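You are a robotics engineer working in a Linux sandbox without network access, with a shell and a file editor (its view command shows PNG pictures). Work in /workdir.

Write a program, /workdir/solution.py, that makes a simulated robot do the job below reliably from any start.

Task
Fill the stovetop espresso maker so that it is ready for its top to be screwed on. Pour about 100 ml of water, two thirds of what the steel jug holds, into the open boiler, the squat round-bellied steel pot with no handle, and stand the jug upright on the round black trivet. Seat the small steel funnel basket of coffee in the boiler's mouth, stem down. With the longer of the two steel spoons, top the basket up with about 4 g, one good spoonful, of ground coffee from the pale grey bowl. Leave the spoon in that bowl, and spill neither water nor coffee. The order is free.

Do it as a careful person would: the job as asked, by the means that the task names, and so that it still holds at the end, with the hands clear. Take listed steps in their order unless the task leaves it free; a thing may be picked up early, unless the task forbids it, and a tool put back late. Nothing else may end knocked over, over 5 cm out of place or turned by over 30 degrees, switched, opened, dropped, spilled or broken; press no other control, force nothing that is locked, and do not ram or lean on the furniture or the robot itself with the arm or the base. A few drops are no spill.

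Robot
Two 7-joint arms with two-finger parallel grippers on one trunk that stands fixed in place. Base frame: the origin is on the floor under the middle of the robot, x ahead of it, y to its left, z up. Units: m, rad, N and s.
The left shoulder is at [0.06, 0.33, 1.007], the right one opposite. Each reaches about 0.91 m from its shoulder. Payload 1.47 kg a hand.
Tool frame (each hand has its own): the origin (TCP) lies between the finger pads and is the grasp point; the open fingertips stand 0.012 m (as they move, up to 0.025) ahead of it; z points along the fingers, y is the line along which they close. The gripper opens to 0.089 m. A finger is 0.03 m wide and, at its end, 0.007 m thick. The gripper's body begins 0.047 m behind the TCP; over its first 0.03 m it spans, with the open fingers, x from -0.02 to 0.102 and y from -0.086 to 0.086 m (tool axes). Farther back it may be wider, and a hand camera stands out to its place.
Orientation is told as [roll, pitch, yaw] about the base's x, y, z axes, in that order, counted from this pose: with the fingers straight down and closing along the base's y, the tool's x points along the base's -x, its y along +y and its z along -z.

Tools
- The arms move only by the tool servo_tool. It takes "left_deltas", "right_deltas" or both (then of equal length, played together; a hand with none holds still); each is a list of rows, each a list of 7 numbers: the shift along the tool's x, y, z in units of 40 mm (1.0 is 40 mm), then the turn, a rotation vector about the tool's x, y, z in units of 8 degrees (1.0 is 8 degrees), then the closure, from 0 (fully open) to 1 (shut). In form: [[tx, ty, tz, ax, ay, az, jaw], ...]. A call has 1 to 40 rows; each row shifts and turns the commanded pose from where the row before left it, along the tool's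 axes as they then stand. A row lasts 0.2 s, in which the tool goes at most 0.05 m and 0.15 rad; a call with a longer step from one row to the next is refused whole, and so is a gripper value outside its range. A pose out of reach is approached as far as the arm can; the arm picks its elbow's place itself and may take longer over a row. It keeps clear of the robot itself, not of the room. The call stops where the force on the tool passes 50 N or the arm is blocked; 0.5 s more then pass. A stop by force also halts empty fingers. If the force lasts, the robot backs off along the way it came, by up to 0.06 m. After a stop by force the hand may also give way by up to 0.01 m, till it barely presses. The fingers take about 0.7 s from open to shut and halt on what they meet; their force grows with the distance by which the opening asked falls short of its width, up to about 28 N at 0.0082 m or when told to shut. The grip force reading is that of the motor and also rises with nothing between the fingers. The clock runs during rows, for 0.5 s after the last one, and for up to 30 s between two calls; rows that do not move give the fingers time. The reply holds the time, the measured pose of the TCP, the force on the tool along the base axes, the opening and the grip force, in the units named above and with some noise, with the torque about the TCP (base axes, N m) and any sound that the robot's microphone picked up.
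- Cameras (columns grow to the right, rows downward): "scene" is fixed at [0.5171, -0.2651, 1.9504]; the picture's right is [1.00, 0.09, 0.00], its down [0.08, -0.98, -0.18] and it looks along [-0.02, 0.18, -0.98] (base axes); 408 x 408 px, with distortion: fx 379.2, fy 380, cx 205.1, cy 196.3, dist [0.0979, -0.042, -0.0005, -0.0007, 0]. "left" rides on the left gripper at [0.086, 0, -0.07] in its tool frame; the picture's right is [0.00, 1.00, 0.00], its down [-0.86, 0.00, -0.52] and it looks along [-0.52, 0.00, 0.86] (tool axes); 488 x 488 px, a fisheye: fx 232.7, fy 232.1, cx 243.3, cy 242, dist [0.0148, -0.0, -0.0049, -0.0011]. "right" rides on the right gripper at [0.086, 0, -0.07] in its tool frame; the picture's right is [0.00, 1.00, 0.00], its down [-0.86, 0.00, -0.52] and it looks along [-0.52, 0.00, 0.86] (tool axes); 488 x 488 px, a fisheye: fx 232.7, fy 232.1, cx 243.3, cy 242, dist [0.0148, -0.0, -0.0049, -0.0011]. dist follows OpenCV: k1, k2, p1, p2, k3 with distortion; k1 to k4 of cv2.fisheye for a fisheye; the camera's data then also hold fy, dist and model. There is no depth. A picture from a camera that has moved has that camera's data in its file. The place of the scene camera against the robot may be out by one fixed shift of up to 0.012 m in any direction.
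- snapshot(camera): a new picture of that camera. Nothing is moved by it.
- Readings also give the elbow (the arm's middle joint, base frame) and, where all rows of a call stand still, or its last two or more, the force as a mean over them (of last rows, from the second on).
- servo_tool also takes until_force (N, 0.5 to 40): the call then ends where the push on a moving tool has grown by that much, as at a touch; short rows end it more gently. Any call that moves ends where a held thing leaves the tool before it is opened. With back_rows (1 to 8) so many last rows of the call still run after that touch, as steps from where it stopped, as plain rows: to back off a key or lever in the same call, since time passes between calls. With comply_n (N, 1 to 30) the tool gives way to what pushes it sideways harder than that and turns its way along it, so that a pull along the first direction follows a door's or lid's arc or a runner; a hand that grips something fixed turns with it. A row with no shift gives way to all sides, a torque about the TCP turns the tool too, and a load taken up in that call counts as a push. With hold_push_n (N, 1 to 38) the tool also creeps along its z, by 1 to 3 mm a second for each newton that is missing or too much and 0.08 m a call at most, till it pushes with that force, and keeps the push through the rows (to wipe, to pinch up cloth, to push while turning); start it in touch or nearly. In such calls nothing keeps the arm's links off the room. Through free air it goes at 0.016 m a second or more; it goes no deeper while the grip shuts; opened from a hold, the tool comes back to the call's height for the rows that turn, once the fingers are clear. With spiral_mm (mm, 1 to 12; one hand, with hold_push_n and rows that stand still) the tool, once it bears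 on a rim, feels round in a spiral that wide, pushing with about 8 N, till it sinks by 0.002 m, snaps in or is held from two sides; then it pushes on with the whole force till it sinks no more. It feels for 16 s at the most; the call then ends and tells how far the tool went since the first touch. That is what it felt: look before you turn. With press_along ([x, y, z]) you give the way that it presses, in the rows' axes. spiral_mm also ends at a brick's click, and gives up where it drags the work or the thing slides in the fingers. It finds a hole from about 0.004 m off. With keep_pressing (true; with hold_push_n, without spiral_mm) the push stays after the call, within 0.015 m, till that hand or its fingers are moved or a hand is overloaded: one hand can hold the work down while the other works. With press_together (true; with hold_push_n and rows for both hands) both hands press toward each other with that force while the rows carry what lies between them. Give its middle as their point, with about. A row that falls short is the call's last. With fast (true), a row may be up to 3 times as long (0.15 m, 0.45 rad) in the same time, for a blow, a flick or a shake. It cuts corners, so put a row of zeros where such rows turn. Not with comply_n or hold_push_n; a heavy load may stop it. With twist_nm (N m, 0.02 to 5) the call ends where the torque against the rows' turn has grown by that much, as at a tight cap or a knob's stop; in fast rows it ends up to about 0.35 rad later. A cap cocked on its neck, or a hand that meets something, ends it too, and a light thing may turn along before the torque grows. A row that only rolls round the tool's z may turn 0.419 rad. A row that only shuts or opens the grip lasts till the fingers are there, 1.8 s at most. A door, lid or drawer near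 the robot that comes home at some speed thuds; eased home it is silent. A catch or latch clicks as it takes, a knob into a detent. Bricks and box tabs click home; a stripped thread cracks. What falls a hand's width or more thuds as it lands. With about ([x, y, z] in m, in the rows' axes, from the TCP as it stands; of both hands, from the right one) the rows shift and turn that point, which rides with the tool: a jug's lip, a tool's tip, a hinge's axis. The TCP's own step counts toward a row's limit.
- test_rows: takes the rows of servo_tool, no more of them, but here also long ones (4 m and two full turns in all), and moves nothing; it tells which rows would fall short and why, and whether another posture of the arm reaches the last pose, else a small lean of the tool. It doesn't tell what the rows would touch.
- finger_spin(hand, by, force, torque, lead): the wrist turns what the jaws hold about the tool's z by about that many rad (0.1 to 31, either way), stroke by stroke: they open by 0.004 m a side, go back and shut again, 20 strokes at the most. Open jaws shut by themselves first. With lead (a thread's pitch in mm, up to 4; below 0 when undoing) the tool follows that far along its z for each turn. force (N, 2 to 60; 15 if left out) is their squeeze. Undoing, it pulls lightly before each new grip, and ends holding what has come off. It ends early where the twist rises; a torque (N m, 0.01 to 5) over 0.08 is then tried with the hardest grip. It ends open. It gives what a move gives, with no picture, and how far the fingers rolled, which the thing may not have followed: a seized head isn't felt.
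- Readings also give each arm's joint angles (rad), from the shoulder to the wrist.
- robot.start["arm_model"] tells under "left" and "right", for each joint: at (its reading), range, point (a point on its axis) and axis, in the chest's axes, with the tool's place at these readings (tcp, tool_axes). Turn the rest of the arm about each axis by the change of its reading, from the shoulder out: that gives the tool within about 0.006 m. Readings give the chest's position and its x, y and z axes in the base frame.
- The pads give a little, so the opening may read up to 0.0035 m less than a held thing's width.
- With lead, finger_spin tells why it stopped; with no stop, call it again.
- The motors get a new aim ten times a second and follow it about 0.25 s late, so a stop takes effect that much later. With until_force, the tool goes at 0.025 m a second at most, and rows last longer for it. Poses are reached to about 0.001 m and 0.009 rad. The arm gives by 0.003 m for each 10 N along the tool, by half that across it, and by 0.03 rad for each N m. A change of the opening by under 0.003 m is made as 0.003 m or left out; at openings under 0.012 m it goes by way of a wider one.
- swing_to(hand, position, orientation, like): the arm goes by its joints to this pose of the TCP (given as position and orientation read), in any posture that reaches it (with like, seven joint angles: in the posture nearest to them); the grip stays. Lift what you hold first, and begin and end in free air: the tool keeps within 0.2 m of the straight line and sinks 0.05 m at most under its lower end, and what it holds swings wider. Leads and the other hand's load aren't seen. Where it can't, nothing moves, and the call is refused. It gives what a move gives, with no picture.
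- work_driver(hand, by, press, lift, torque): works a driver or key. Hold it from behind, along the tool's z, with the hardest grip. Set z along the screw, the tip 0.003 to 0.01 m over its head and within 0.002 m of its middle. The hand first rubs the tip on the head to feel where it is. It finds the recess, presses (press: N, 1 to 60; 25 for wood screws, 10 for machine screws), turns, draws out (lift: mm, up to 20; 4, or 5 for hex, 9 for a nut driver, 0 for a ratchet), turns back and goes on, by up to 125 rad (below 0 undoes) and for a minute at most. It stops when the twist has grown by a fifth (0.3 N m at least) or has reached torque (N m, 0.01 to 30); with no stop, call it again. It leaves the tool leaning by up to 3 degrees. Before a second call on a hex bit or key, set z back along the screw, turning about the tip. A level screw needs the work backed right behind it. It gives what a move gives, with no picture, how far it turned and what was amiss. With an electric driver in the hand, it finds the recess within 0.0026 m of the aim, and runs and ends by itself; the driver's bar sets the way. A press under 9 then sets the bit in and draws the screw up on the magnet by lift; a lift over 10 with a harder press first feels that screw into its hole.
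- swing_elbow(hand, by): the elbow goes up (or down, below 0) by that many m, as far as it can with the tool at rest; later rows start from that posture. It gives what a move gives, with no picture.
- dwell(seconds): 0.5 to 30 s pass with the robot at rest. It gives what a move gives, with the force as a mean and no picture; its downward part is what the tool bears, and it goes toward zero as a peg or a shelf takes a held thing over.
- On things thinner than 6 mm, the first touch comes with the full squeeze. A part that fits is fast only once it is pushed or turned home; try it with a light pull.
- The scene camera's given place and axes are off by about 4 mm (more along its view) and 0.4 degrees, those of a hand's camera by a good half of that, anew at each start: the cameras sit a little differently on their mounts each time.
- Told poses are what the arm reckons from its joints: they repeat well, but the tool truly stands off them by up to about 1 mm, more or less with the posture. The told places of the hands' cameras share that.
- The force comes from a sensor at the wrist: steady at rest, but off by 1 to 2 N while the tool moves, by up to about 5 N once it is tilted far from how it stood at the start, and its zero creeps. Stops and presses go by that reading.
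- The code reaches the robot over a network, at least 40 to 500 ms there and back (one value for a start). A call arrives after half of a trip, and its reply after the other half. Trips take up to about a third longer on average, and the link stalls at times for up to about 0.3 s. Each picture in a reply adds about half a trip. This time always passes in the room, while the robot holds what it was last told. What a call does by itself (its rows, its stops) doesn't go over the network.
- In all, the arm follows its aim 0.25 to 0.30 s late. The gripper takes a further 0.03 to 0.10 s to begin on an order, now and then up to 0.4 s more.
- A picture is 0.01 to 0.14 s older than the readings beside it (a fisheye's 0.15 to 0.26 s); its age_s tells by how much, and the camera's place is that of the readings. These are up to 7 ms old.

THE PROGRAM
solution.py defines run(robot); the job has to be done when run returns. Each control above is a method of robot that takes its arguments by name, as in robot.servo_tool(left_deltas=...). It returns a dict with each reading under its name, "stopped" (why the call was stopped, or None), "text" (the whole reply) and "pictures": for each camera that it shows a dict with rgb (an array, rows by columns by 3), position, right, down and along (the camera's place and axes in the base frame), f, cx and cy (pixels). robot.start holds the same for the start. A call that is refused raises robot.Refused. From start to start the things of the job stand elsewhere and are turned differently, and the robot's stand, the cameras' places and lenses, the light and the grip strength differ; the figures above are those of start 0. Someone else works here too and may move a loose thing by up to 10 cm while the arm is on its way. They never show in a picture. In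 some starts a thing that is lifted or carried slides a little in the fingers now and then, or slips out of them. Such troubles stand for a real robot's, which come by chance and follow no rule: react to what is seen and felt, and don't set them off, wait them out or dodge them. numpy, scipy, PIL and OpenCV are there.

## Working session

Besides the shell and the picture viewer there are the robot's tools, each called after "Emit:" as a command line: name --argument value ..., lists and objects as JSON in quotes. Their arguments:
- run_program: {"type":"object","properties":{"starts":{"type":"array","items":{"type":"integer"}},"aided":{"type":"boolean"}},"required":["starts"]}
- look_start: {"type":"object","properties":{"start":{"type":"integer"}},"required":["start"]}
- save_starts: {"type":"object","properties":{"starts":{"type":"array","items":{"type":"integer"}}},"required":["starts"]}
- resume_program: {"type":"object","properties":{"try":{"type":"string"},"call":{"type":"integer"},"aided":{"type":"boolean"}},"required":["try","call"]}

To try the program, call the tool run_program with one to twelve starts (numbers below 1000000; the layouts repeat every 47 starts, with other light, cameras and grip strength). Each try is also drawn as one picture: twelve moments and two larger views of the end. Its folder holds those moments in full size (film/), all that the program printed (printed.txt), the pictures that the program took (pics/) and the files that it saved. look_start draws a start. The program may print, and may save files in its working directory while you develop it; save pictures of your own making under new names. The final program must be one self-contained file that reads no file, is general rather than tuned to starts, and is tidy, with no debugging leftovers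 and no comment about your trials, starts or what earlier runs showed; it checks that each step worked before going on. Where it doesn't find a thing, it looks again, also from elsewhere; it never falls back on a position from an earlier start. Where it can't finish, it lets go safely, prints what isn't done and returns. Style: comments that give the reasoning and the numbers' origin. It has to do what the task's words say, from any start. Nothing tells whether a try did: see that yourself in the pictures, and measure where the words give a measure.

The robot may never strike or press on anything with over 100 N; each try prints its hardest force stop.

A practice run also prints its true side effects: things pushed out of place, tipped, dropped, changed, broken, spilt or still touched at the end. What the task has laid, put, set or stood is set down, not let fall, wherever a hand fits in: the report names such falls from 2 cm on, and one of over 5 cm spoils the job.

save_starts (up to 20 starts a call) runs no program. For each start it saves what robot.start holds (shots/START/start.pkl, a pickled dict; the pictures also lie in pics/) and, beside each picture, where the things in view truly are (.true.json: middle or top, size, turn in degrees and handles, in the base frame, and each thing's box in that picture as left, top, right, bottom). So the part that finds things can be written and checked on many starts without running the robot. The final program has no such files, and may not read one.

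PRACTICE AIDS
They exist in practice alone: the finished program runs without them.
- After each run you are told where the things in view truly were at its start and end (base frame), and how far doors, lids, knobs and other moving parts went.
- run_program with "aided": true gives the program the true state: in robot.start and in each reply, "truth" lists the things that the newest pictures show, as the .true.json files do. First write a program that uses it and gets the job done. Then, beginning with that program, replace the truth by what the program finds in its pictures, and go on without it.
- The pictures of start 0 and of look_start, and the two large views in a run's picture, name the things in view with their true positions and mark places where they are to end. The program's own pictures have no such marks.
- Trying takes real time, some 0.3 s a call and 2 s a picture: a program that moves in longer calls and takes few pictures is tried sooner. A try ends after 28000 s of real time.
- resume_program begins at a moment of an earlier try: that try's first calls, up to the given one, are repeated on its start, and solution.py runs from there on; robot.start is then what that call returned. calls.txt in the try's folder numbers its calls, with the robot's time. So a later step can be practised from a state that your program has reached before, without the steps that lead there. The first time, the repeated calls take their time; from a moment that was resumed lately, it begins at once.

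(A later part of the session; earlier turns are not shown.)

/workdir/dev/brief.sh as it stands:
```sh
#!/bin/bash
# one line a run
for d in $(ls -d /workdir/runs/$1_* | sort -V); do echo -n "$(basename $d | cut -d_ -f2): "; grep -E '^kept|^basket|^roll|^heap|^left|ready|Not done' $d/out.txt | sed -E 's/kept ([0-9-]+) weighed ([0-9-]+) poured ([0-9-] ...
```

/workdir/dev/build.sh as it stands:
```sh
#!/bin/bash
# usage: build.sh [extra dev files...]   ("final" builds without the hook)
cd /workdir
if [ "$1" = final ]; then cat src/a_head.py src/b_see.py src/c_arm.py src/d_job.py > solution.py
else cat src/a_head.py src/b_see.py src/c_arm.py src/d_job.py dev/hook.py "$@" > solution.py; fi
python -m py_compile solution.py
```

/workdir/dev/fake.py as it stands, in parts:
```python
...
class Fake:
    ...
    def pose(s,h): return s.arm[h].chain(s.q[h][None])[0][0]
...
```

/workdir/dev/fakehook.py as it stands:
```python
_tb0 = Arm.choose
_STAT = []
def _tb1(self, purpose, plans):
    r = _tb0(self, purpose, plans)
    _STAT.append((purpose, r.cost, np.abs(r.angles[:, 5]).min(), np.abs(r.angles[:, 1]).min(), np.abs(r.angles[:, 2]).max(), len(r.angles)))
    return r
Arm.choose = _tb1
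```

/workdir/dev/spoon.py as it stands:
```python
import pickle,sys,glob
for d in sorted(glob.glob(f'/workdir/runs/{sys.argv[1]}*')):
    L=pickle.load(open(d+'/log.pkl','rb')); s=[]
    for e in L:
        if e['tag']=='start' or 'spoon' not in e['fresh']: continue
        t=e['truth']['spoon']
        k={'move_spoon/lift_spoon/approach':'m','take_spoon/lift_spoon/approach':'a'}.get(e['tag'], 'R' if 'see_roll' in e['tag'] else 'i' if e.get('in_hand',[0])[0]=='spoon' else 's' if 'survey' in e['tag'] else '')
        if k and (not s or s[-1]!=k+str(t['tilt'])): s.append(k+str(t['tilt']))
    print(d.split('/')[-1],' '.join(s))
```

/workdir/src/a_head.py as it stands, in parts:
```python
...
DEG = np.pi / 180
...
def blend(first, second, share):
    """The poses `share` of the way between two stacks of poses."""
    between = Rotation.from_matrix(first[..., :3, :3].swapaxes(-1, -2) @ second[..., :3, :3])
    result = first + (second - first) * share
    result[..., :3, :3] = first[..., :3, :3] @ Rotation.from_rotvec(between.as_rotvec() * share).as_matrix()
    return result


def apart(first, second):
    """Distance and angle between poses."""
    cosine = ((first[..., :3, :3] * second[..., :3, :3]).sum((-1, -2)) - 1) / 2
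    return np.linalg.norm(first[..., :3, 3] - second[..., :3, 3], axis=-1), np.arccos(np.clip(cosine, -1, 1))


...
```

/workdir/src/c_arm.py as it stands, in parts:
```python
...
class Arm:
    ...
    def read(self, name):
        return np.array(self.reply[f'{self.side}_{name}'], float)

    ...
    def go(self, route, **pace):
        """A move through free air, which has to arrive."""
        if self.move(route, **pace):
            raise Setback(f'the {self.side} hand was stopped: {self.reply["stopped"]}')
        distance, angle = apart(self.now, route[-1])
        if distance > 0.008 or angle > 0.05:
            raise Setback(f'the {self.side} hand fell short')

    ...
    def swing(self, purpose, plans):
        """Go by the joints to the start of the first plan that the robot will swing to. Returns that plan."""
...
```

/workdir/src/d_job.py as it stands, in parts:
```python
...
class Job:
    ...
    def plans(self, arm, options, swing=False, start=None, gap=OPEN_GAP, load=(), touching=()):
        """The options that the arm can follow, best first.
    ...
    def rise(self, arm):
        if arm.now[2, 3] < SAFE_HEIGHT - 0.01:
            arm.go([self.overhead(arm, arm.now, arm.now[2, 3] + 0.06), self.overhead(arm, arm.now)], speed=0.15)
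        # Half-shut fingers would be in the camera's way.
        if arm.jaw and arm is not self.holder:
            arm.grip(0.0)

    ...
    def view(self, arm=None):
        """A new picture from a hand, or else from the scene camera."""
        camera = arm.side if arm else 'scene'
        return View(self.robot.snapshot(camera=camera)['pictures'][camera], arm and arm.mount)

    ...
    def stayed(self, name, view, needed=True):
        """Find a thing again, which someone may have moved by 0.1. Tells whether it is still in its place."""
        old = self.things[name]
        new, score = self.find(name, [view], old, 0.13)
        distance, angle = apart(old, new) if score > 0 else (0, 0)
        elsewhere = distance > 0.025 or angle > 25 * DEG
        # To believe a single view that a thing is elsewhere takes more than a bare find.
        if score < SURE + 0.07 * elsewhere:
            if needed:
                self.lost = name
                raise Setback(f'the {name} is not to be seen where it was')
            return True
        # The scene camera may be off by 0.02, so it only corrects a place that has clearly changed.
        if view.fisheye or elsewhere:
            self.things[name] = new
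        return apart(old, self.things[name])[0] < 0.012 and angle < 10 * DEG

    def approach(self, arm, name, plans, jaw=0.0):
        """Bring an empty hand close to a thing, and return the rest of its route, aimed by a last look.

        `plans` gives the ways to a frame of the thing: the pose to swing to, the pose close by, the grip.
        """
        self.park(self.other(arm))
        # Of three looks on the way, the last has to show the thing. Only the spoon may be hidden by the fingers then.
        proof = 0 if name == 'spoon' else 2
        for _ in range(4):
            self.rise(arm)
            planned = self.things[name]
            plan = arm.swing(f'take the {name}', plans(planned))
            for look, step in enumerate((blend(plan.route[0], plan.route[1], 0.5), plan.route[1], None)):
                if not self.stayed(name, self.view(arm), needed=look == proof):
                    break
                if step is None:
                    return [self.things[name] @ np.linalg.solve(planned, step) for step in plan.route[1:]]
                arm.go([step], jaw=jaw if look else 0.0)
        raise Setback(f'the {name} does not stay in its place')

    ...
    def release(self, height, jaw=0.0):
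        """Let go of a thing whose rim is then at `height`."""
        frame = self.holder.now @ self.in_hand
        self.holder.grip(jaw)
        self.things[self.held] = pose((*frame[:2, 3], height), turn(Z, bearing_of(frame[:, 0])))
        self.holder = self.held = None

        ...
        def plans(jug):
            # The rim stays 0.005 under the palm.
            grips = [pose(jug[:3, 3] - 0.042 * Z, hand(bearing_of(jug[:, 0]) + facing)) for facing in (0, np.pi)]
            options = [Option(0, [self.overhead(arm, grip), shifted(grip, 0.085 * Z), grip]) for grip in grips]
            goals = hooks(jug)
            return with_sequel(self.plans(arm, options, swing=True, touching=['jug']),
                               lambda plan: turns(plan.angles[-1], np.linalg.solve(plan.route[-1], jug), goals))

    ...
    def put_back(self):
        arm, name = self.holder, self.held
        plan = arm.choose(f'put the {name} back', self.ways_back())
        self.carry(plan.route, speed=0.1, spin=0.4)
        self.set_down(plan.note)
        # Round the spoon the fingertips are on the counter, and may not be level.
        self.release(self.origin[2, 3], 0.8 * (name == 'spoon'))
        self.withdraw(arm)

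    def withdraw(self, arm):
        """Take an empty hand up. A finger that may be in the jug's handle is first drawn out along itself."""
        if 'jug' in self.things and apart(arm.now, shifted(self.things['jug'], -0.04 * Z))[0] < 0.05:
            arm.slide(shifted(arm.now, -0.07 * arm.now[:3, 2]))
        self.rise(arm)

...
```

```bash
cd /workdir; dev/brief.sh 066; python dev/spoon.py 066; grep -v -E 'survey/tour (bowl|trivet|jug|boiler|basket)' runs/066_start3/out.txt | cut -c1-140
```

```text
start0: r0(0.41) h1.00 h1.00 
start1: r-0(0.44) h1.00 h1.00 
start2: r-0(0.50) h0.63 h0.62 
start3: r18(0.49) r20(0.48) r-16(0.45) r4(0.44) h1.00 h1.00 
      2 Setback: the spoon is not to be seen where it was.
      1    [166 t=270.2] stopped: stopped in row 4 (left hand): the held thing left the tool; the commanded pose is now the measured one
      1 Setback: the left hand was stopped: stopped in row 4 (left hand): the held thing left the tool; the commanded pose is now the meas
start4: r-3(0.48) h0.98 h0.94 
start5: r1(0.44) h1.00 h1.00 
start6: r-0(0.47) h1.00 h0.93 
start7: r1(0.46) h1.00 h1.00 
start12: r3(0.48) h1.00 h1.00 
start13: r-5(0.46) h1.00 h0.98 
066_start0 s0 a0 R4 i4 i3
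066_start1 s0 a0 R1 i1
066_start12 s0 a0 R1 i1 i2 i1
066_start13 s0 m0 a14 R4 i4 i1
066_start2 s0 m0 a0 R3 i3 i4 i3 i4
066_start3 s0 a0 s0 a0 s0 m0 a17 R17 a17 R18 a17 s14 a14 R13 a0 R0 i0 i7 i6
066_start4 s0 a0 R0 i0 i4
066_start5 s0 a0 R1 i1 i2 i4
066_start6 s0 a0 R0 i0 i2 i3
066_start7 s0 m0 a0 R1 i1
  find 22 _run_module_as_main/survey/tour spoon err -0.1,0.8 1.0d (0.50)
[22 t=19] survey (89s real)
   plan take the spoon: cost 1.64 q [-0.5  0.6  1.2  1.3  0.2  1.4 -1.4] -> [-0.1  1.2  0.9  0.6 -0.   1.5 -1.6]
  find 27 take_spoon/lift_spoon/approach spoon err 0.5,0.8 1.1d moved 0.5 (0.33)
Setback: the spoon is not to be seen where it was.
  find 47 recover/survey/tour spoon err -0.1,1.0 1.0d (0.50)
  find 47 recover/survey/tour spoon err 62.8,134.5 169.7d (0.32)
[47 t=67] survey (71s real)
[47 t=67] recover (71s real)
   plan take the spoon: cost 2.02 q [-0.2  0.4  0.6  1.3  0.5  1.5 -1.6] -> [ 0.   1.1  0.5  0.6  0.3  1.5 -1.7]
  find 52 take_spoon/lift_spoon/approach spoon err 0.2,0.9 1.0d moved 0.4 (0.33)
Setback: the spoon is not to be seen where it was.
  find 72 recover/survey/tour spoon err -0.2,0.0 0.8d (0.47)
  find 72 recover/survey/tour spoon err 4.3,3.1 2.8d (0.29)
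[72 t=111] survey (55s real)
[72 t=111] recover (55s real)
   plan take the spoon: cost 0.58 q [ 0.8  0.3 -0.5  1.3  0.4  1.3 -0.9] -> [ 0.6  0.8 -0.4  1.   0.6  1.1 -1. ]
  find 77 move_spoon/lift_spoon/approach spoon err -0.4,0.8 0.6d moved 0.8 (0.54)
  find 79 move_spoon/lift_spoon/approach spoon err -0.2,0.2 0.7d moved 0.6 (0.53)
  find 81 move_spoon/lift_spoon/approach spoon err 0.6,1.6 0.5d moved 1.6 (0.40)
[89 t=153] lift_spoon (44s real)
   pinch right skew (0,) gap 0.0088
   plan lay the spoon down: cost 0.63 q [ 1.   0.4 -0.9  1.2  0.7  1.7 -1.6] -> [ 0.7  0.9 -0.8  1.   0.9  1.5 -1.7]
[97 t=167] move_spoon (75s real)
   plan take the spoon: cost 1.31 q [ 0.2  0.5  0.2  1.2  0.9  1.  -1.4] -> [ 0.1  0.6  0.3  1.5  1.1  0.8 -1.8]
  find 104 take_spoon/lift_spoon/approach spoon err -0.8,1.0 -0.4d moved 3.4 (0.63)
  find 106 take_spoon/lift_spoon/approach spoon err -1.0,1.7 -0.6d moved 0.7 (0.62)
  find 108 take_spoon/lift_spoon/approach spoon err -1.6,2.2 -0.6d moved 0.8 (0.64)
[116 t=196] lift_spoon (63s real)
   pinch left skew () gap 0.0073
roll 18 0.49
   plan put the spoon back: cost 0.44 q [ 0.2  0.6  0.2  1.5  1.   0.8 -1.7] -> [ 0.1  0.8  0.2  1.2  0.9  1.2 -1.4]
   plan take the spoon: cost 0.98 q [ 0.2  0.5  0.2  1.2  0.9  1.1 -1.4] -> [ 0.1  0.6  0.3  1.5  1.   0.8 -1.8]
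  find 129 take_spoon/lift_spoon/approach spoon err 0.1,2.3 0.4d moved 4.0 (0.61)
  find 131 take_spoon/lift_spoon/approach spoon err -0.7,2.0 0.2d moved 0.8 (0.63)
  find 133 take_spoon/lift_spoon/approach spoon err -0.8,2.4 0.1d moved 0.5 (0.63)
[141 t=233] lift_spoon (59s real)
   pinch left skew () gap 0.0073
roll 20 0.48
   plan put the spoon back: cost 0.13 q [ 0.1  0.6  0.3  1.5  1.   0.8 -1.7] -> [ 0.1  0.8  0.3  1.2  0.9  1.2 -1.4]
   plan take the spoon: cost 0.73 q [ 0.2  0.4  0.1  1.3  0.7  1.1 -1.3] -> [ 0.2  0.6  0.2  1.5  0.8  0.8 -1.6]
  find 154 take_spoon/lift_spoon/approach spoon err 0.5,0.8 0.3d moved 3.2 (0.61)
  find 156 take_spoon/lift_spoon/approach spoon err -1.2,2.6 0.1d moved 2.5 (0.64)
  find 158 take_spoon/lift_spoon/approach spoon err -0.7,1.3 0.2d moved 1.4 (0.64)
   [166 t=270.2] stopped: stopped in row 4 (left hand): the held thing left the tool; the commanded pose is now the measured one
Setback: the left hand was stopped: stopped in row 4 (left hand): the held thing left the tool; the commanded pose is now the measured one.
  find 188 recover/survey/tour spoon err 0.1,0.3 0.2d (0.48)
  find 188 recover/survey/tour spoon err 47.4,-7.4 27.8d (0.31)
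[188 t=289] survey (68s real)
[188 t=289] recover (77s real)
   plan take the spoon: cost 1.22 q [ 0.5  0.5 -0.3  1.3  1.1  1.1 -1.5] -> [ 0.5  0.6 -0.2  1.6  1.3  0.9 -1.9]
  find 193 take_spoon/lift_spoon/approach spoon err 0.4,0.9 0.0d moved 0.6 (0.51)
  find 195 take_spoon/lift_spoon/approach spoon err 0.4,0.8 -0.4d moved 0.0 (0.57)
  find 197 take_spoon/lift_spoon/approach spoon err 0.6,0.9 -0.2d moved 0.3 (0.55)
[205 t=332] lift_spoon (65s real)
   pinch left skew () gap 0.0073
roll -16 0.45
   plan put the spoon back: cost 0.39 q [ 0.5  0.6 -0.2  1.5  1.3  0.9 -1.8] -> [ 0.5  0.5 -0.1  1.7  1.4  0.7 -2.2]
   plan take the spoon: cost 1.06 q [ 0.8  0.5 -0.7  1.3  1.3  1.3 -1.5] -> [ 0.8  0.7 -0.6  1.5  1.5  1.1 -1.9]
  find 218 take_spoon/lift_spoon/approach spoon err 0.8,0.6 0.3d moved 0.7 (0.60)
  find 220 take_spoon/lift_spoon/approach spoon err 0.9,1.1 0.3d moved 0.5 (0.57)
  find 222 take_spoon/lift_spoon/approach spoon err 1.1,2.0 0.3d moved 0.9 (0.56)
[230 t=370] lift_spoon (58s real)
   pinch left skew () gap 0.0073
roll 4 0.44
  inspect 232 scoop/deliver/inspect spoon (0.44) change 0.0mm 0.0d gap 0.0073 err [-0.5 -0.1 -1.7] tilt 3.6/0
   plan scoop: cost 1.08 q [ 0.7  0.6 -0.5  1.5  1.4  1.1 -1.8] -> [ 0.4  0.4 -0.7  1.8  1.4  1.  -1.7]
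  inspect 236 scoop/deliver/inspect spoon (0.44) change 0.0mm 0.0d gap 0.0077 err [-0.5 -0.8 -1.3] tilt 0.3/7
  find 236 scoop/deliver/inspect bowl err -0.5,-0.2 moved 1.5 (0.63)
heap 1.00
[239 t=386] scoop (69s real)
  inspect 240 _run_module_as_main/deliver/inspect spoon (0.17) change 0.0mm 0.0d gap 0.0077 err [-0.3  0.3 -1.4] tilt 0.1/7
   plan empty the spoon: cost 0.67 q [ 0.4  0.4 -0.7  1.8  1.4  1.  -1.7] -> [ 0.4  0.7 -0.5  0.9  0.9  2.2 -0.1]
  inspect 244 _run_module_as_main/deliver/inspect spoon (0.17) change 0.0mm 0.0d gap 0.0077 err [-0.1 -0.4 -1.3] tilt 0.3/6
  find 244 _run_module_as_main/deliver/inspect boiler err -0.5,2.4 moved 1.9 (0.74)
heap 1.00
```

```bash
cd /workdir; python - <<'E'
p='src/d_job.py'; s=open(p).read()
def rep(a,b):
    global s
    assert s.count(a)==1,(s.count(a),a); s=s.replace(a,b)
rep('''        """Find a thing again, which someone may have moved by 0.1. Tells whether it is still in its place."""
''','''        """Find a thing again, which someone may have moved by 0.1. Tells whether it is still in its place, or None if it isn't seen."""
''')
rep('''where it was')
            return True
''','''where it was')
            return None
''')
rep('''        return apart(old, self.things[name])[0] < 0.012 and angle < 10 * DEG
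''','''        return bool(apart(old, self.things[name])[0] < 0.012 and angle < 10 * DEG)
''')
rep('''        # Of three looks on the way, the last has to show the thing. Only the spoon may be hidden by the fingers then.
        proof = 0 if name == 'spoon' else 2
        for _ in range(4):
            self.rise(arm)
            planned = self.things[name]
            plan = arm.swing(f'take the {name}', plans(planned))
            for look, step in enumerate((blend(plan.route[0], plan.route[1], 0.5), plan.route[1], None)):
                if not self.stayed(name, self.view(arm), needed=look == proof):
                    break
''','''        for _ in range(4):
            self.rise(arm)
            planned, seen = self.things[name], False
            plan = arm.swing(f'take the {name}', plans(planned))
            for look, step in enumerate((blend(plan.route[0], plan.route[1], 0.5), plan.route[1], None)):
                # The last look has to show the thing. The fingers may hide the spoon then, so for it an earlier one will do.
                there = self.stayed(name, self.view(arm), needed=step is None and not (seen and name == 'spoon'))
                if there is False:
                    break
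                seen = seen or there
''')
rep('''        # Round the spoon the fingertips are on the counter, and may not be level.
        self.release(self.origin[2, 3], 0.8 * (name == 'spoon'))
        self.withdraw(arm)
''','''        self.release(self.origin[2, 3], 0.8 * (name == 'spoon'))
        # Round the spoon the fingers stand on the counter, perhaps aslant; they open little and leave along themselves.
        if name == 'spoon':
            arm.go([arm.now @ pose(-0.04 * Z)], speed=0.05)
        self.withdraw(arm)
''')
open(p,'w').write(s)
E
python -W ignore dev/fake.py 37 9 3 20; for f in runs/0[3-6]*/out.txt; do grep -B12 -E 'stopped: .*left the tool' $f | grep -E 'plan |stopped:' | grep -B1 'left the tool' | grep -v '^--' | sed -E 's/: cost.*//; s/stopped: stopped in//; s/: the held.*//' | tr -s ' ' | tr '\n' ' ' | sed "s|^|$(echo $f | cut -d/ -f2)|" | grep . ; done
```

```text
37  robot 380s pics 46 cpu 8s turns 1 moves 0 [] []
9  robot 423s pics 49 cpu 11s turns 1 moves 1 [] []
3  robot 417s pics 50 cpu 10s turns 0 moves 1 [] []
20  robot 418s pics 49 cpu 11s turns 1 moves 1 [] []
036_start0 plan seat the basket  [139 t=234.9] row 10 (left hand) Setback: the left hand was row 10 (left hand) 
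036_start21 plan take the spoon  [163 t=333.3] row 7 (right hand) Setback: the right hand was row 7 (right hand) 
037_start0 [21 t=241.1] row 1 (left hand) 
038_start21 [13 t=342.4] row 1 (right hand) 
059_start24 plan scoop  [99 t=168.6] row 10 (left hand)  raise Setback(f'the {self.side} hand was stopped: {self.reply["stopped"]}') <run_path>.Setback: the left hand was row 10 (left hand) 
063_start31 plan take the spoon  [209 t=340.0] row 4 (right hand) Setback: the right hand was row 4 (right hand) 
063_start32 plan take the spoon  [209 t=323.4] row 5 (right hand) Setback: the right hand was row 5 (right hand) 
063_start36 plan take the spoon  [256 t=394.5] row 4 (left hand) Setback: the left hand was row 4 (left hand) 
066_start3 plan take the spoon  [166 t=270.2] row 4 (left hand) Setback: the left hand was row 4 (left hand) 
```

```bash
cd /workdir; dev/build.sh
```

```text
(no output)
```

Emit:
run_program --starts '[94,95,96,97,98,99,100,101,102,103,104,106]' --aided true

```text
start 94: the program ran to its end; ended at 409 s after 240 calls; force stops 0; side effects: none; picture: runs/067_start94/film.png
truly, at the start (base frame, m): steel milk jug middle [0.426, -0.146, 0.965], turned -81.0 degrees; espresso maker boiler middle [0.597, 0.173, 0.945], turned -92.0 degrees; trivet top [0.647, -0.35, 0.928], turned -114.0 degrees; coffee funnel basket middle [0.461, 0.003, 0.941], turned -103.0 degrees; moka pot top [0.598, 0.173, 0.915], turned -92.0 degrees; spoon middle [0.853, -0.054, 0.921], turned -31.0 degrees; cereal bowl middle [0.792, 0.152, 0.942], turned 68.0 degrees
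truly, at the end (base frame, m): steel milk jug middle [0.629, -0.342, 0.983], turned 165.0 degrees; espresso maker boiler middle [0.595, 0.172, 0.944], turned -92.0 degrees; trivet top [0.647, -0.35, 0.928], turned -114.0 degrees; coffee funnel basket middle [0.595, 0.172, 0.948], turned -102.0 degrees; moka pot top [0.596, 0.172, 0.914], turned -92.0 degrees; spoon middle [0.758, 0.185, 0.968], turned -43.0 degrees; cereal bowl middle [0.792, 0.152, 0.942], turned 68.0 degrees
truly, parts that move: oven mode dial turns from 0 (shut) to 270 (open) degrees: 0 at the start, 0 to 0 on the way, 0 at the end; oven temperature dial turns from 0 (shut) to 260 (open) degrees: 0 at the start, 0 to 0 on the way, 0 at the end; espresso maker lid turns from 0 (shut) to 108 (open) degrees: -0 at the start, -0 to -0 on the way, -0 at the end; swing-top jar clasp turns from 0 (shut) to 75 (open) degrees: 33 at the start, 33 to 33 on the way, 33 at the end; rear right ring knob turns from 0 (shut) to 285 (open) degrees: 0 at the start, 0 to 0 on the way, 0 at the end; front right ring knob turns from 0 (shut) to 285 (open) degrees: 0 at the start, 0 to 0 on the way, 0 at the end; timer start key slides from 0 (shut) to 2 (open) mm: -0 at the start, -0 to -0 on the way, -0 at the end; swing-top jar lid turns from 0 (shut) to 192 (open) degrees: 192 at the start, 192 to 192 on the way, 192 at the end

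start 95: the program ran to its end; ended at 406 s after 240 calls; force stops 0; side effects: none; picture: runs/067_start95/film.png
truly, at the start (base frame, m): steel milk jug middle [0.407, -0.163, 0.965], turned -68.0 degrees; espresso maker boiler middle [0.415, 0.137, 0.944], turned -46.0 degrees; trivet top [0.662, -0.316, 0.928], turned 116.0 degrees; coffee funnel basket middle [0.381, -0.019, 0.941], turned -84.0 degrees; moka pot top [0.415, 0.137, 0.914], turned -46.0 degrees; spoon middle [0.714, -0.006, 0.921], turned -72.0 degrees; cereal bowl middle [0.746, 0.282, 0.942], turned -175.0 degrees
truly, at the end (base frame, m): steel milk jug middle [0.643, -0.308, 0.983], turned 164.0 degrees; espresso maker boiler middle [0.416, 0.137, 0.944], turned -46.0 degrees; trivet top [0.662, -0.316, 0.928], turned 116.0 degrees; coffee funnel basket middle [0.416, 0.137, 0.948], turned -87.0 degrees; moka pot top [0.416, 0.137, 0.914], turned -46.0 degrees; spoon middle [0.723, 0.321, 0.968], turned -60.0 degrees; cereal bowl middle [0.746, 0.282, 0.942], turned -175.0 degrees
truly, parts that move: espresso maker lid turns from 0 (shut) to 108 (open) degrees: -0 at the start, -0 to -0 on the way, -0 at the end; swing-top jar clasp turns from 0 (shut) to 75 (open) degrees: 33 at the start, 33 to 33 on the way, 33 at the end; front right ring knob turns from 0 (shut) to 285 (open) degrees: 0 at the start, 0 to 0 on the way, 0 at the end; swing-top jar lid turns from 0 (shut) to 192 (open) degrees: 192 at the start, 192 to 192 on the way, 192 at the end

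start 96: the program ran to its end; ended at 412 s after 267 calls; force stops 0; side effects: none; picture: runs/067_start96/film.png
truly, at the start (base frame, m): steel milk jug middle [0.443, -0.117, 0.965], turned -159.0 degrees; espresso maker boiler middle [0.386, 0.037, 0.944], turned 170.0 degrees; trivet top [0.634, -0.306, 0.928], turned 169.0 degrees; coffee funnel basket middle [0.517, 0.387, 0.941], turned -57.0 degrees; moka pot top [0.386, 0.037, 0.914], turned 170.0 degrees; spoon middle [0.706, -0.053, 0.921], turned 70.0 degrees; cereal bowl middle [0.676, 0.221, 0.942], turned -110.0 degrees; trivet middle [0.634, -0.306, 0.919], turned 169.0 degrees
truly, at the end (base frame, m): steel milk jug middle [0.613, -0.299, 0.983], turned 165.0 degrees; espresso maker boiler middle [0.387, 0.036, 0.944], turned 171.0 degrees; trivet top [0.634, -0.306, 0.928], turned 169.0 degrees; coffee funnel basket middle [0.387, 0.036, 0.948], turned -95.0 degrees; moka pot top [0.387, 0.036, 0.914], turned 171.0 degrees; spoon middle [0.644, 0.252, 0.968], turned -46.0 degrees; cereal bowl middle [0.676, 0.221, 0.942], turned -110.0 degrees
truly, parts that move: espresso maker lid turns from 0 (shut) to 108 (open) degrees: -0 at the start, -0 to -0 on the way, -0 at the end; oven temperature dial turns from 0 (shut) to 260 (open) degrees: 0 at the start, 0 to 0 on the way, 0 at the end; oven mode dial turns from 0 (shut) to 270 (open) degrees: 0 at the start, 0 to 0 on the way, 0 at the end; swing-top jar lid turns from 0 (shut) to 192 (open) degrees: 192 at the start, 192 to 192 on the way, 192 at the end; swing-top jar clasp turns from 0 (shut) to 75 (open) degrees: 33 at the start, 33 to 33 on the way, 33 at the end

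start 97: the program ran to its end; ended at 368 s after 238 calls; force stops 0; side effects: none; picture: runs/067_start97/film.png
truly, at the start (base frame, m): steel milk jug middle [0.418, -0.132, 0.965], turned -117.0 degrees; espresso maker boiler middle [0.528, 0.084, 0.944], turned -103.0 degrees; trivet top [0.655, -0.284, 0.928], turned 134.0 degrees; coffee funnel basket middle [0.543, 0.387, 0.941], turned -19.0 degrees; moka pot top [0.528, 0.084, 0.914], turned -103.0 degrees; spoon middle [0.697, 0.024, 0.921], turned -111.0 degrees; cereal bowl middle [0.758, 0.262, 0.942], turned -30.0 degrees; trivet middle [0.655, -0.284, 0.919], turned 134.0 degrees
truly, at the end (base frame, m): steel milk jug middle [0.64, -0.294, 0.983], turned -150.0 degrees; espresso maker boiler middle [0.528, 0.084, 0.944], turned -103.0 degrees; trivet top [0.655, -0.284, 0.928], turned 134.0 degrees; coffee funnel basket middle [0.529, 0.084, 0.948], turned -30.0 degrees; moka pot top [0.528, 0.084, 0.914], turned -103.0 degrees; spoon middle [0.731, 0.224, 0.969], turned 57.0 degrees; cereal bowl middle [0.758, 0.262, 0.942], turned -30.0 degrees; oven mode dial middle [0.375, 0.37, 0.802], turned to 0.0 degrees (shut 0.0, open 270.0)
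truly, parts that move: oven mode dial turns from 0 (shut) to 270 (open) degrees: 0 at the start, 0 to 0 on the way, 0 at the end; espresso maker lid turns from 0 (shut) to 108 (open) degrees: -0 at the start, -0 to -0 on the way, -0 at the end; cloth cupboard drawer slides from 0 (shut) to 475 (open) mm: 0 at the start, 0 to 0 on the way, 0 at the end; swing-top jar clasp turns from 0 (shut) to 75 (open) degrees: 33 at the start, 33 to 33 on the way, 33 at the end; swing-top jar lid turns from 0 (shut) to 192 (open) degrees: 192 at the start, 192 to 192 on the way, 192 at the end

start 98: the program ran to its end; ended at 525 s after 337 calls; force stops 0; side effects: none; picture: runs/067_start98/film.png
truly, at the start (base frame, m): steel milk jug middle [0.437, -0.137, 0.965], turned 178.0 degrees; espresso maker boiler middle [0.469, 0.062, 0.944], turned 130.0 degrees; trivet top [0.593, -0.341, 0.928], turned -26.0 degrees; coffee funnel basket middle [0.427, 0.293, 0.941], turned 85.0 degrees; moka pot top [0.469, 0.062, 0.914], turned 130.0 degrees; spoon middle [0.742, 0.076, 0.921], turned -33.0 degrees; cereal bowl middle [0.755, 0.249, 0.942], turned 15.0 degrees
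truly, at the end (base frame, m): steel milk jug middle [0.572, -0.337, 0.983], turned 180.0 degrees; espresso maker boiler middle [0.469, 0.062, 0.944], turned 130.0 degrees; trivet top [0.593, -0.341, 0.928], turned -26.0 degrees; coffee funnel basket middle [0.47, 0.063, 0.948], turned 84.0 degrees; moka pot top [0.469, 0.062, 0.914], turned 130.0 degrees; spoon middle [0.724, 0.281, 0.968], turned -43.0 degrees; cereal bowl middle [0.755, 0.249, 0.942], turned 15.0 degrees; trivet middle [0.593, -0.341, 0.919], turned -26.0 degrees
truly, parts that move: espresso maker lid turns from 0 (shut) to 108 (open) degrees: -0 at the start, -0 to -0 on the way, -0 at the end; rear right ring knob turns from 0 (shut) to 285 (open) degrees: 0 at the start, 0 to 0 on the way, 0 at the end; timer start key slides from 0 (shut) to 2 (open) mm: -0 at the start, -0 to -0 on the way, -0 at the end; swing-top jar lid turns from 0 (shut) to 192 (open) degrees: 192 at the start, 192 to 192 on the way, 192 at the end; front right ring knob turns from 0 (shut) to 285 (open) degrees: 0 at the start, 0 to 0 on the way, 0 at the end; timer dial turns from 0 (shut) to 300 (open) degrees: 0 at the start, 0 to 0 on the way, 0 at the end; swing-top jar clasp turns from 0 (shut) to 75 (open) degrees: 33 at the start, 33 to 33 on the way, 33 at the end; rear left ring knob turns from 0 (shut) to 285 (open) degrees: 0 at the start, 0 to 0 on the way, 0 at the end

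start 99: the program ran to its end; ended at 397 s after 240 calls; force stops 0; side effects: none; picture: runs/067_start99/film.png
truly, at the start (base frame, m): steel milk jug middle [0.448, -0.283, 0.965], turned 119.0 degrees; espresso maker boiler middle [0.56, 0.072, 0.944], turned -131.0 degrees; trivet top [0.667, -0.31, 0.928], turned -1.0 degrees; coffee funnel basket middle [0.565, 0.241, 0.941], turned -151.0 degrees; moka pot top [0.56, 0.072, 0.914], turned -131.0 degrees; spoon middle [0.8, -0.078, 0.921], turned -72.0 degrees; cereal bowl middle [0.767, 0.263, 0.942], turned 7.0 degrees; oven temperature dial middle [0.375, 0.03, 0.802], turned to 0.0 degrees (shut 0.0, open 260.0)
truly, at the end (base frame, m): steel milk jug middle [0.65, -0.312, 0.983], turned -166.0 degrees; espresso maker boiler middle [0.56, 0.072, 0.944], turned -131.0 degrees; trivet top [0.667, -0.31, 0.928], turned -1.0 degrees; coffee funnel basket middle [0.56, 0.072, 0.948], turned -171.0 degrees; moka pot top [0.56, 0.072, 0.914], turned -131.0 degrees; spoon middle [0.743, 0.307, 0.968], turned -60.0 degrees; cereal bowl middle [0.767, 0.263, 0.942], turned 7.0 degrees
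truly, parts that move: oven temperature dial turns from 0 (shut) to 260 (open) degrees: 0 at the start, 0 to 0 on the way, 0 at the end; oven mode dial turns from 0 (shut) to 270 (open) degrees: 0 at the start, 0 to 0 on the way, 0 at the end; espresso maker lid turns from 0 (shut) to 108 (open) degrees: -0 at the start, -0 to -0 on the way, -0 at the end; front right ring knob turns from 0 (shut) to 285 (open) degrees: 0 at the start, 0 to 0 on the way, 0 at the end; swing-top jar lid turns from 0 (shut) to 192 (open) degrees: 192 at the start, 192 to 192 on the way, 192 at the end; swing-top jar clasp turns from 0 (shut) to 75 (open) degrees: 33 at the start, 33 to 33 on the way, 33 at the end; timer dial turns from 0 (shut) to 300 (open) degrees: 0 at the start, 0 to 0 on the way, 0 at the end

start 100: the program ran to its end; ended at 511 s after 302 calls; force stops 0; side effects: none; picture: runs/067_start100/film.png
truly, at the start (base frame, m): steel milk jug middle [0.335, -0.065, 0.965], turned 179.0 degrees; espresso maker boiler middle [0.376, 0.193, 0.944], turned 136.0 degrees; trivet top [0.614, -0.385, 0.928], turned -77.0 degrees; coffee funnel basket middle [0.345, 0.362, 0.941], turned 173.0 degrees; moka pot top [0.376, 0.193, 0.914], turned 136.0 degrees; spoon middle [0.624, -0.06, 0.921], turned 19.0 degrees; cereal bowl middle [0.664, 0.22, 0.942], turned -153.0 degrees
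truly, at the end (base frame, m): steel milk jug middle [0.597, -0.387, 0.983], turned 180.0 degrees; espresso maker boiler middle [0.377, 0.194, 0.944], turned 136.0 degrees; trivet top [0.614, -0.385, 0.928], turned -77.0 degrees; coffee funnel basket middle [0.377, 0.194, 0.948], turned 163.0 degrees; moka pot top [0.377, 0.194, 0.914], turned 136.0 degrees; spoon middle [0.654, 0.263, 0.969], turned -75.0 degrees; cereal bowl middle [0.664, 0.22, 0.942], turned -153.0 degrees; sponge middle [0.61, -0.58, 0.926]; trivet middle [0.614, -0.385, 0.919], turned -77.0 degrees
truly, parts that move: espresso maker lid turns from 0 (shut) to 108 (open) degrees: -0 at the start, -0 to -0 on the way, -0 at the end; swing-top jar clasp turns from 0 (shut) to 75 (open) degrees: 33 at the start, 33 to 33 on the way, 33 at the end; rear right ring knob turns from 0 (shut) to 285 (open) degrees: 0 at the start, 0 to 0 on the way, 0 at the end; front right ring knob turns from 0 (shut) to 285 (open) degrees: 0 at the start, 0 to 0 on the way, 0 at the end; swing-top jar lid turns from 0 (shut) to 192 (open) degrees: 192 at the start, 192 to 192 on the way, 192 at the end

start 101: the program ran to its end; ended at 436 s after 267 calls; force stops 0; side effects: none; picture: runs/067_start101/film.png
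truly, at the start (base frame, m): steel milk jug middle [0.395, -0.306, 0.965], turned -111.0 degrees; espresso maker boiler middle [0.533, -0.02, 0.944], turned -135.0 degrees; trivet top [0.667, -0.335, 0.928], turned -83.0 degrees; coffee funnel basket middle [0.523, 0.337, 0.941], turned -179.0 degrees; moka pot top [0.533, -0.02, 0.914], turned -135.0 degrees; spoon middle [0.681, -0.058, 0.921], turned 77.0 degrees; cereal bowl middle [0.752, 0.175, 0.942], turned -147.0 degrees
truly, at the end (base frame, m): steel milk jug middle [0.649, -0.336, 0.983], turned -166.0 degrees; espresso maker boiler middle [0.533, -0.02, 0.944], turned -135.0 degrees; trivet top [0.667, -0.335, 0.928], turned -83.0 degrees; coffee funnel basket middle [0.533, -0.019, 0.948], turned 131.0 degrees; moka pot top [0.533, -0.02, 0.914], turned -135.0 degrees; spoon middle [0.71, 0.164, 0.967], turned 17.0 degrees; cereal bowl middle [0.752, 0.175, 0.942], turned -147.0 degrees
truly, parts that move: espresso maker lid turns from 0 (shut) to 108 (open) degrees: -0 at the start, -0 to -0 on the way, -0 at the end; swing-top jar lid turns from 0 (shut) to 192 (open) degrees: 192 at the start, 192 to 192 on the way, 192 at the end; swing-top jar clasp turns from 0 (shut) to 75 (open) degrees: 33 at the start, 33 to 33 on the way, 33 at the end

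start 102: the program ran to its end; ended at 613 s after 348 calls; force stops 0; side effects: none; picture: runs/067_start102/film.png
truly, at the start (base frame, m): steel milk jug middle [0.405, -0.15, 0.965], turned 48.0 degrees; espresso maker boiler middle [0.525, 0.072, 0.944], turned -108.0 degrees; trivet top [0.701, -0.253, 0.928], turned 179.0 degrees; coffee funnel basket middle [0.55, 0.267, 0.941], turned -7.0 degrees; moka pot top [0.525, 0.072, 0.914], turned -108.0 degrees; spoon middle [0.763, 0.03, 0.921], turned 151.0 degrees; cereal bowl middle [0.838, 0.333, 0.942], turned 167.0 degrees
truly, at the end (base frame, m): steel milk jug middle [0.683, -0.257, 0.983], turned -166.0 degrees; espresso maker boiler middle [0.525, 0.072, 0.944], turned -108.0 degrees; trivet top [0.701, -0.253, 0.928], turned 179.0 degrees; coffee funnel basket middle [0.525, 0.073, 0.948], turned -14.0 degrees; moka pot top [0.525, 0.072, 0.914], turned -108.0 degrees; spoon middle [0.802, 0.3, 0.967], turned 39.0 degrees; cereal bowl middle [0.838, 0.33, 0.942], turned 162.0 degrees
truly, parts that move: oven mode dial turns from 0 (shut) to 270 (open) degrees: 0 at the start, 0 to 0 on the way, 0 at the end; oven temperature dial turns from 0 (shut) to 260 (open) degrees: 0 at the start, 0 to 0 on the way, 0 at the end; espresso maker lid turns from 0 (shut) to 108 (open) degrees: -0 at the start, -0 to -0 on the way, -0 at the end; cloth cupboard drawer slides from 0 (shut) to 475 (open) mm: 0 at the start, 0 to 0 on the way, 0 at the end; swing-top jar clasp turns from 0 (shut) to 75 (open) degrees: 33 at the start, 33 to 33 on the way, 33 at the end; rear right ring knob turns from 0 (shut) to 285 (open) degrees: 0 at the start, 0 to 0 on the way, 0 at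 the end; front right ring knob turns from 0 (shut) to 285 (open) degrees: 0 at the start, 0 to 0 on the way, 0 at the end; oven door turns from 0 (shut) to 88 (open) degrees: -0 at the start, -0 to -0 on the way, -0 at the end

start 103: the program ran to its end; ended at 464 s after 268 calls; force stops 0; side effects: none; picture: runs/067_start103/film.png
truly, at the start (base frame, m): steel milk jug middle [0.423, -0.295, 0.965], turned 11.0 degrees; espresso maker boiler middle [0.372, -0.025, 0.944], turned -88.0 degrees; trivet top [0.678, -0.374, 0.928], turned 83.0 degrees; coffee funnel basket middle [0.459, 0.318, 0.941], turned 134.0 degrees; moka pot top [0.372, -0.025, 0.914], turned -88.0 degrees; spoon middle [0.691, -0.094, 0.921], turned 126.0 degrees; cereal bowl middle [0.738, 0.177, 0.942], turned -129.0 degrees
truly, at the end (base frame, m): steel milk jug middle [0.659, -0.37, 0.983], turned 165.0 degrees; espresso maker boiler middle [0.372, -0.026, 0.944], turned -88.0 degrees; trivet top [0.678, -0.374, 0.928], turned 83.0 degrees; coffee funnel basket middle [0.373, -0.025, 0.948], turned 61.0 degrees; spoon middle [0.704, 0.142, 0.968], turned 45.0 degrees; cereal bowl middle [0.738, 0.177, 0.942], turned -129.0 degrees
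truly, parts that move: espresso maker lid turns from 0 (shut) to 108 (open) degrees: -0 at the start, -0 to -0 on the way, -0 at the end; oven temperature dial turns from 0 (shut) to 260 (open) degrees: 0 at the start, 0 to 0 on the way, 0 at the end; oven mode dial turns from 0 (shut) to 270 (open) degrees: 0 at the start, 0 to 0 on the way, 0 at the end; swing-top jar lid turns from 0 (shut) to 192 (open) degrees: 192 at the start, 192 to 192 on the way, 192 at the end; timer start key slides from 0 (shut) to 2 (open) mm: -0 at the start, -0 to -0 on the way, -0 at the end; swing-top jar clasp turns from 0 (shut) to 75 (open) degrees: 33 at the start, 33 to 33 on the way, 33 at the end; timer dial turns from 0 (shut) to 300 (open) degrees: 0 at the start, 0 to 0 on the way, 0 at the end

start 104: the program ran to its end; ended at 414 s after 267 calls; force stops 0; side effects: none; picture: runs/067_start104/film.png
truly, at the start (base frame, m): steel milk jug middle [0.494, -0.254, 0.965], turned -45.0 degrees; espresso maker boiler middle [0.455, 0.265, 0.944], turned 87.0 degrees; trivet top [0.719, -0.332, 0.928], turned -163.0 degrees; coffee funnel basket middle [0.405, 0.104, 0.941], turned -26.0 degrees; moka pot top [0.455, 0.265, 0.914], turned 87.0 degrees; spoon middle [0.827, -0.122, 0.921], turned 1.0 degrees; cereal bowl middle [0.763, 0.159, 0.942], turned 104.0 degrees
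truly, at the end (base frame, m): steel milk jug middle [0.705, -0.339, 0.983], turned -151.0 degrees; espresso maker boiler middle [0.455, 0.265, 0.944], turned 87.0 degrees; trivet top [0.719, -0.332, 0.928], turned -163.0 degrees; coffee funnel basket middle [0.455, 0.265, 0.948], turned 0.0 degrees; moka pot top [0.455, 0.265, 0.914], turned 87.0 degrees; spoon middle [0.749, 0.204, 0.968], turned -68.0 degrees; cereal bowl middle [0.764, 0.16, 0.942], turned 108.0 degrees
truly, parts that move: oven mode dial turns from 0 (shut) to 270 (open) degrees: 0 at the start, 0 to 0 on the way, 0 at the end; oven temperature dial turns from 0 (shut) to 260 (open) degrees: 0 at the start, 0 to 0 on the way, 0 at the end; espresso maker lid turns from 0 (shut) to 108 (open) degrees: -0 at the start, -0 to -0 on the way, -0 at the end; oven door turns from 0 (shut) to 88 (open) degrees: -0 at the start, -0 to -0 on the way, -0 at the end; swing-top jar lid turns from 0 (shut) to 192 (open) degrees: 192 at the start, 192 to 192 on the way, 192 at the end; swing-top jar clasp turns from 0 (shut) to 75 (open) degrees: 33 at the start, 33 to 33 on the way, 33 at the end

start 106: the program ran to its end; ended at 399 s after 238 calls; force stops 0; side effects: none; picture: runs/067_start106/film.png
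truly, at the start (base frame, m): steel milk jug middle [0.389, -0.053, 0.965], turned 142.0 degrees; espresso maker boiler middle [0.548, 0.167, 0.945], turned -90.0 degrees; trivet top [0.592, -0.283, 0.928], turned -160.0 degrees; coffee funnel basket middle [0.423, 0.407, 0.941], turned 104.0 degrees; moka pot top [0.549, 0.167, 0.915], turned -90.0 degrees; spoon middle [0.644, -0.022, 0.921], turned -62.0 degrees; cereal bowl middle [0.731, 0.166, 0.942], turned 75.0 degrees
truly, at the end (base frame, m): steel milk jug middle [0.577, -0.286, 0.983], turned -165.0 degrees; espresso maker boiler middle [0.548, 0.168, 0.945], turned -90.0 degrees; trivet top [0.592, -0.283, 0.928], turned -160.0 degrees; coffee funnel basket middle [0.549, 0.167, 0.949], turned 101.0 degrees; moka pot top [0.548, 0.168, 0.915], turned -90.0 degrees; spoon middle [0.701, 0.198, 0.968], turned -45.0 degrees; cereal bowl middle [0.731, 0.166, 0.942], turned 75.0 degrees
truly, parts that move: espresso maker lid turns from 0 (shut) to 108 (open) degrees: -0 at the start, -0 to -0 on the way, -0 at the end; cloth cupboard drawer slides from 0 (shut) to 475 (open) mm: 0 at the start, 0 to 0 on the way, 0 at the end; swing-top jar lid turns from 0 (shut) to 192 (open) degrees: 192 at the start, 192 to 192 on the way, 192 at the end; swing-top jar clasp turns from 0 (shut) to 75 (open) degrees: 33 at the start, 33 to 33 on the way, 33 at the end
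```

```bash
cd /workdir; dev/brief.sh 067; python dev/spoon.py 067 | cut -c5-; grep -h -E 'plan (scoop|leave|empty)' runs/067_start10[24]/out.txt | cut -c1-130; grep -h -E 'find .* bowl' runs/067_start10[24]/out.txt | cut -c1-130;  grep -h -E 'inspect .* spoon' runs/067_start10[24]/out.txt | cut -c1-130
```

```text
start94: k52w91p98 b26.4(0.68) b0.4(0.57) r2(0.39) h0.00 h1.00 h0.00 L0.37 OK 
start95: k50w95p100 b24.9(0.69) b0.3(0.56) r1(0.46) h0.00 h1.00 h0.00 L0.43 OK 
start96: k54w91p96 b22.9(0.65) b20.7(0.71) b1.1(0.52) r-2(0.46) h0.00 h0.95 h0.00 L0.41 OK 
start97: k49w98p101 b23.6(0.65) b13.8(0.66) b0.2(0.50) r1(0.45) h0.00 h0.98 h0.00 L0.48 OK 
start98: k27w76p91 b25.0(0.70) b0.3(0.56) r1(0.42) h0.00 h1.00 h0.00 L0.39 OK 
      1 Setback: only 53 ml are in the boiler.
start99: k49w114p101 b26.4(0.58) b0.8(0.54) r-2(0.44) h0.00 h1.00 h0.00 L0.29 OK 
start100: k47w91p103 b26.2(0.70) b0.5(0.53) r15(0.54) r-0(0.46) h0.00 h0.95 h0.00 L0.47 OK 
      1 Setback: the spoon is not in the fingers (opening 0.000).
start101: k48w81p96 b24.3(0.62) b0.7(0.59) r-2(0.41) h0.00 h0.98 h0.00 L0.35 OK 
start102: k47w110p103 b27.7(0.63) b0.2(0.55) r2(0.44) h0.00 h1.00 h0.00 L0.36 OK 
      1    [232 t=383.2] stopped: stopped in row 4 (left hand): the held thing left the tool; the commanded pose is now the measured one
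      1 Setback: the left hand was stopped: stopped in row 4 (left hand): the held thing left the tool; the commanded pose is now the meas
start103: k51w89p99 b24.6(0.65) b0.2(0.52) r2(0.49) h0.00 h1.00 h0.00 L0.34 OK 
      1    [246] test_rows: left hand would fall short: row 5 (row 5: the arm would meet the robot's body; short by 0.018 m and 0.035 rad;
start104: k52w93p98 b23.9(0.68) b0.7(0.57) r-3(0.42) h0.00 h1.00 h0.00 L0.29 OK 
start106: k50w97p100 b23.2(0.65) b0.1(0.58) r1(0.46) h0.00 h0.98 h0.00 L0.40 OK 
start100 s0 a0 a16 s17 a17 R17 a0 R0 i0 i1 i0
start101 s0 m0 a0 R1 i1 i2 i3
start102 s0 m0 a0 s0 a0 R2 i2 i1 i4
start103 s0 m0 a0 R1 i1
start104 s0 m0 a0 R1 i1 i4 i3
start106 s0 a0 R0 i0 i1 i0
start94 s0 a0 R3 i3 i1
start95 s0 a0 R1 i1 i0 i1
start96 s0 m0 a0 R3 i3 i4 i3
start97 s0 a0 R1 i1 i0 i1 i0
start98 s0 a0 R5 i5 i3 i2 i1
start99 s0 a0 R0 i0 i4 i6 i7
   plan scoop: cost 1.00 q [ 0.4  0.6 -0.1  1.5 -0.7  1.9  2.4] -> [ 0.4  0.4 -0.3  1.7 -1.3  0.4  1.8]
   plan empty the spoon: cost 0.39 q [ 0.3  0.4 -0.2  1.7 -1.4  0.5  1.8] -> [ 0.5 -0.4  0.   2.4 -0.1  0.4  2.2]
   plan leave the spoon: cost 0.25 q [ 0.5 -0.4  0.8  2.5 -0.9  1.1  2. ] -> [-0.1  0.7  0.4  1.3 -1.2  1.   1.6]
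   plan scoop: cost 0.55 q [ 0.2  0.2  0.2  2.1  1.4  0.9 -2.1] -> [-0.1  0.4  0.1  1.7  1.3  0.9 -1.9]
   plan empty the spoon: cost 0.20 q [-0.1  0.4  0.1  1.7  1.3  0.9 -1.9] -> [-0.4  0.2  0.2  1.5  0.4  2.  -0.4]
   plan leave the spoon: cost 0.08 q [-0.7  0.3 -0.1  1.7  0.8  1.9 -2.4] -> [-0.1  0.6  0.   1.3  0.9  1.1 -1.7]
  find 22 _run_module_as_main/survey/tour bowl err 1.8,1.3 (0.64)
  find 254 recover/survey/tour bowl err 1.6,1.6 (0.72)
  find 322 scoop/deliver/inspect bowl err -0.5,-1.5 moved 3.8 (0.54)
  find 340 leave_spoon/deliver/inspect bowl err -0.8,-1.2 moved 0.4 (0.56)
  find 22 _run_module_as_main/survey/tour bowl err 3.7,2.4 (0.61)
  find 241 scoop/deliver/inspect bowl err -1.2,1.4 moved 5.0 (0.52)
  find 259 leave_spoon/deliver/inspect bowl err -0.8,1.1 moved 0.5 (0.56)
  inspect 318 scoop/deliver/inspect spoon (0.44) change 0.0mm 0.0d gap 0.0076 err [ 1.7 -1.  -2.4] tilt 1.6/2
  inspect 322 scoop/deliver/inspect spoon (0.44) change 0.0mm 0.0d gap 0.0076 err [ 1.8  0.5 -2.9] tilt 0.1/1
  inspect 326 tip_in/deliver/inspect spoon (0.46) change 0.0mm 0.0d gap 0.0076 err [ 0.4  0.1 -2.9] tilt 0.1/1
  inspect 330 tip_in/deliver/inspect spoon (0.46) change 0.0mm 0.0d gap 0.0076 err [ 0.9 -0.3 -2.6] tilt 0.2/1
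  inspect 336 leave_spoon/deliver/inspect spoon (0.21) change 0.0mm 0.0d gap 0.0076 err [ 1.4  0.  -2.5] tilt 0.3/1
  inspect 340 leave_spoon/deliver/inspect spoon (0.21) change 0.0mm 0.0d gap 0.0076 err [ 1.8  0.1 -3.4] tilt 0.3/4
  inspect 237 scoop/deliver/inspect spoon (0.42) change 0.0mm 0.0d gap 0.0075 err [ 0.5  0.3 -4.4] tilt 2.5/1
  inspect 241 scoop/deliver/inspect spoon (0.42) change 0.0mm 0.0d gap 0.0075 err [-0.2 -0.2 -3.9] tilt 0.4/4
  inspect 245 tip_in/deliver/inspect spoon (0.44) change 0.0mm 0.0d gap 0.0075 err [-0.7 -0.3 -3.2] tilt 0.1/3
  inspect 249 tip_in/deliver/inspect spoon (0.44) change 0.0mm 0.0d gap 0.0075 err [-0.2  0.8 -3.8] tilt 0.2/3
  inspect 255 leave_spoon/deliver/inspect spoon (0.23) change 0.0mm 0.0d gap 0.0075 err [ 0.2  0.8 -3.9] tilt 0.2/3
  inspect 259 leave_spoon/deliver/inspect spoon (0.23) change 0.0mm 0.0d gap 0.0075 err [ 0.1 -0.2 -4.1] tilt 0.1/3
```

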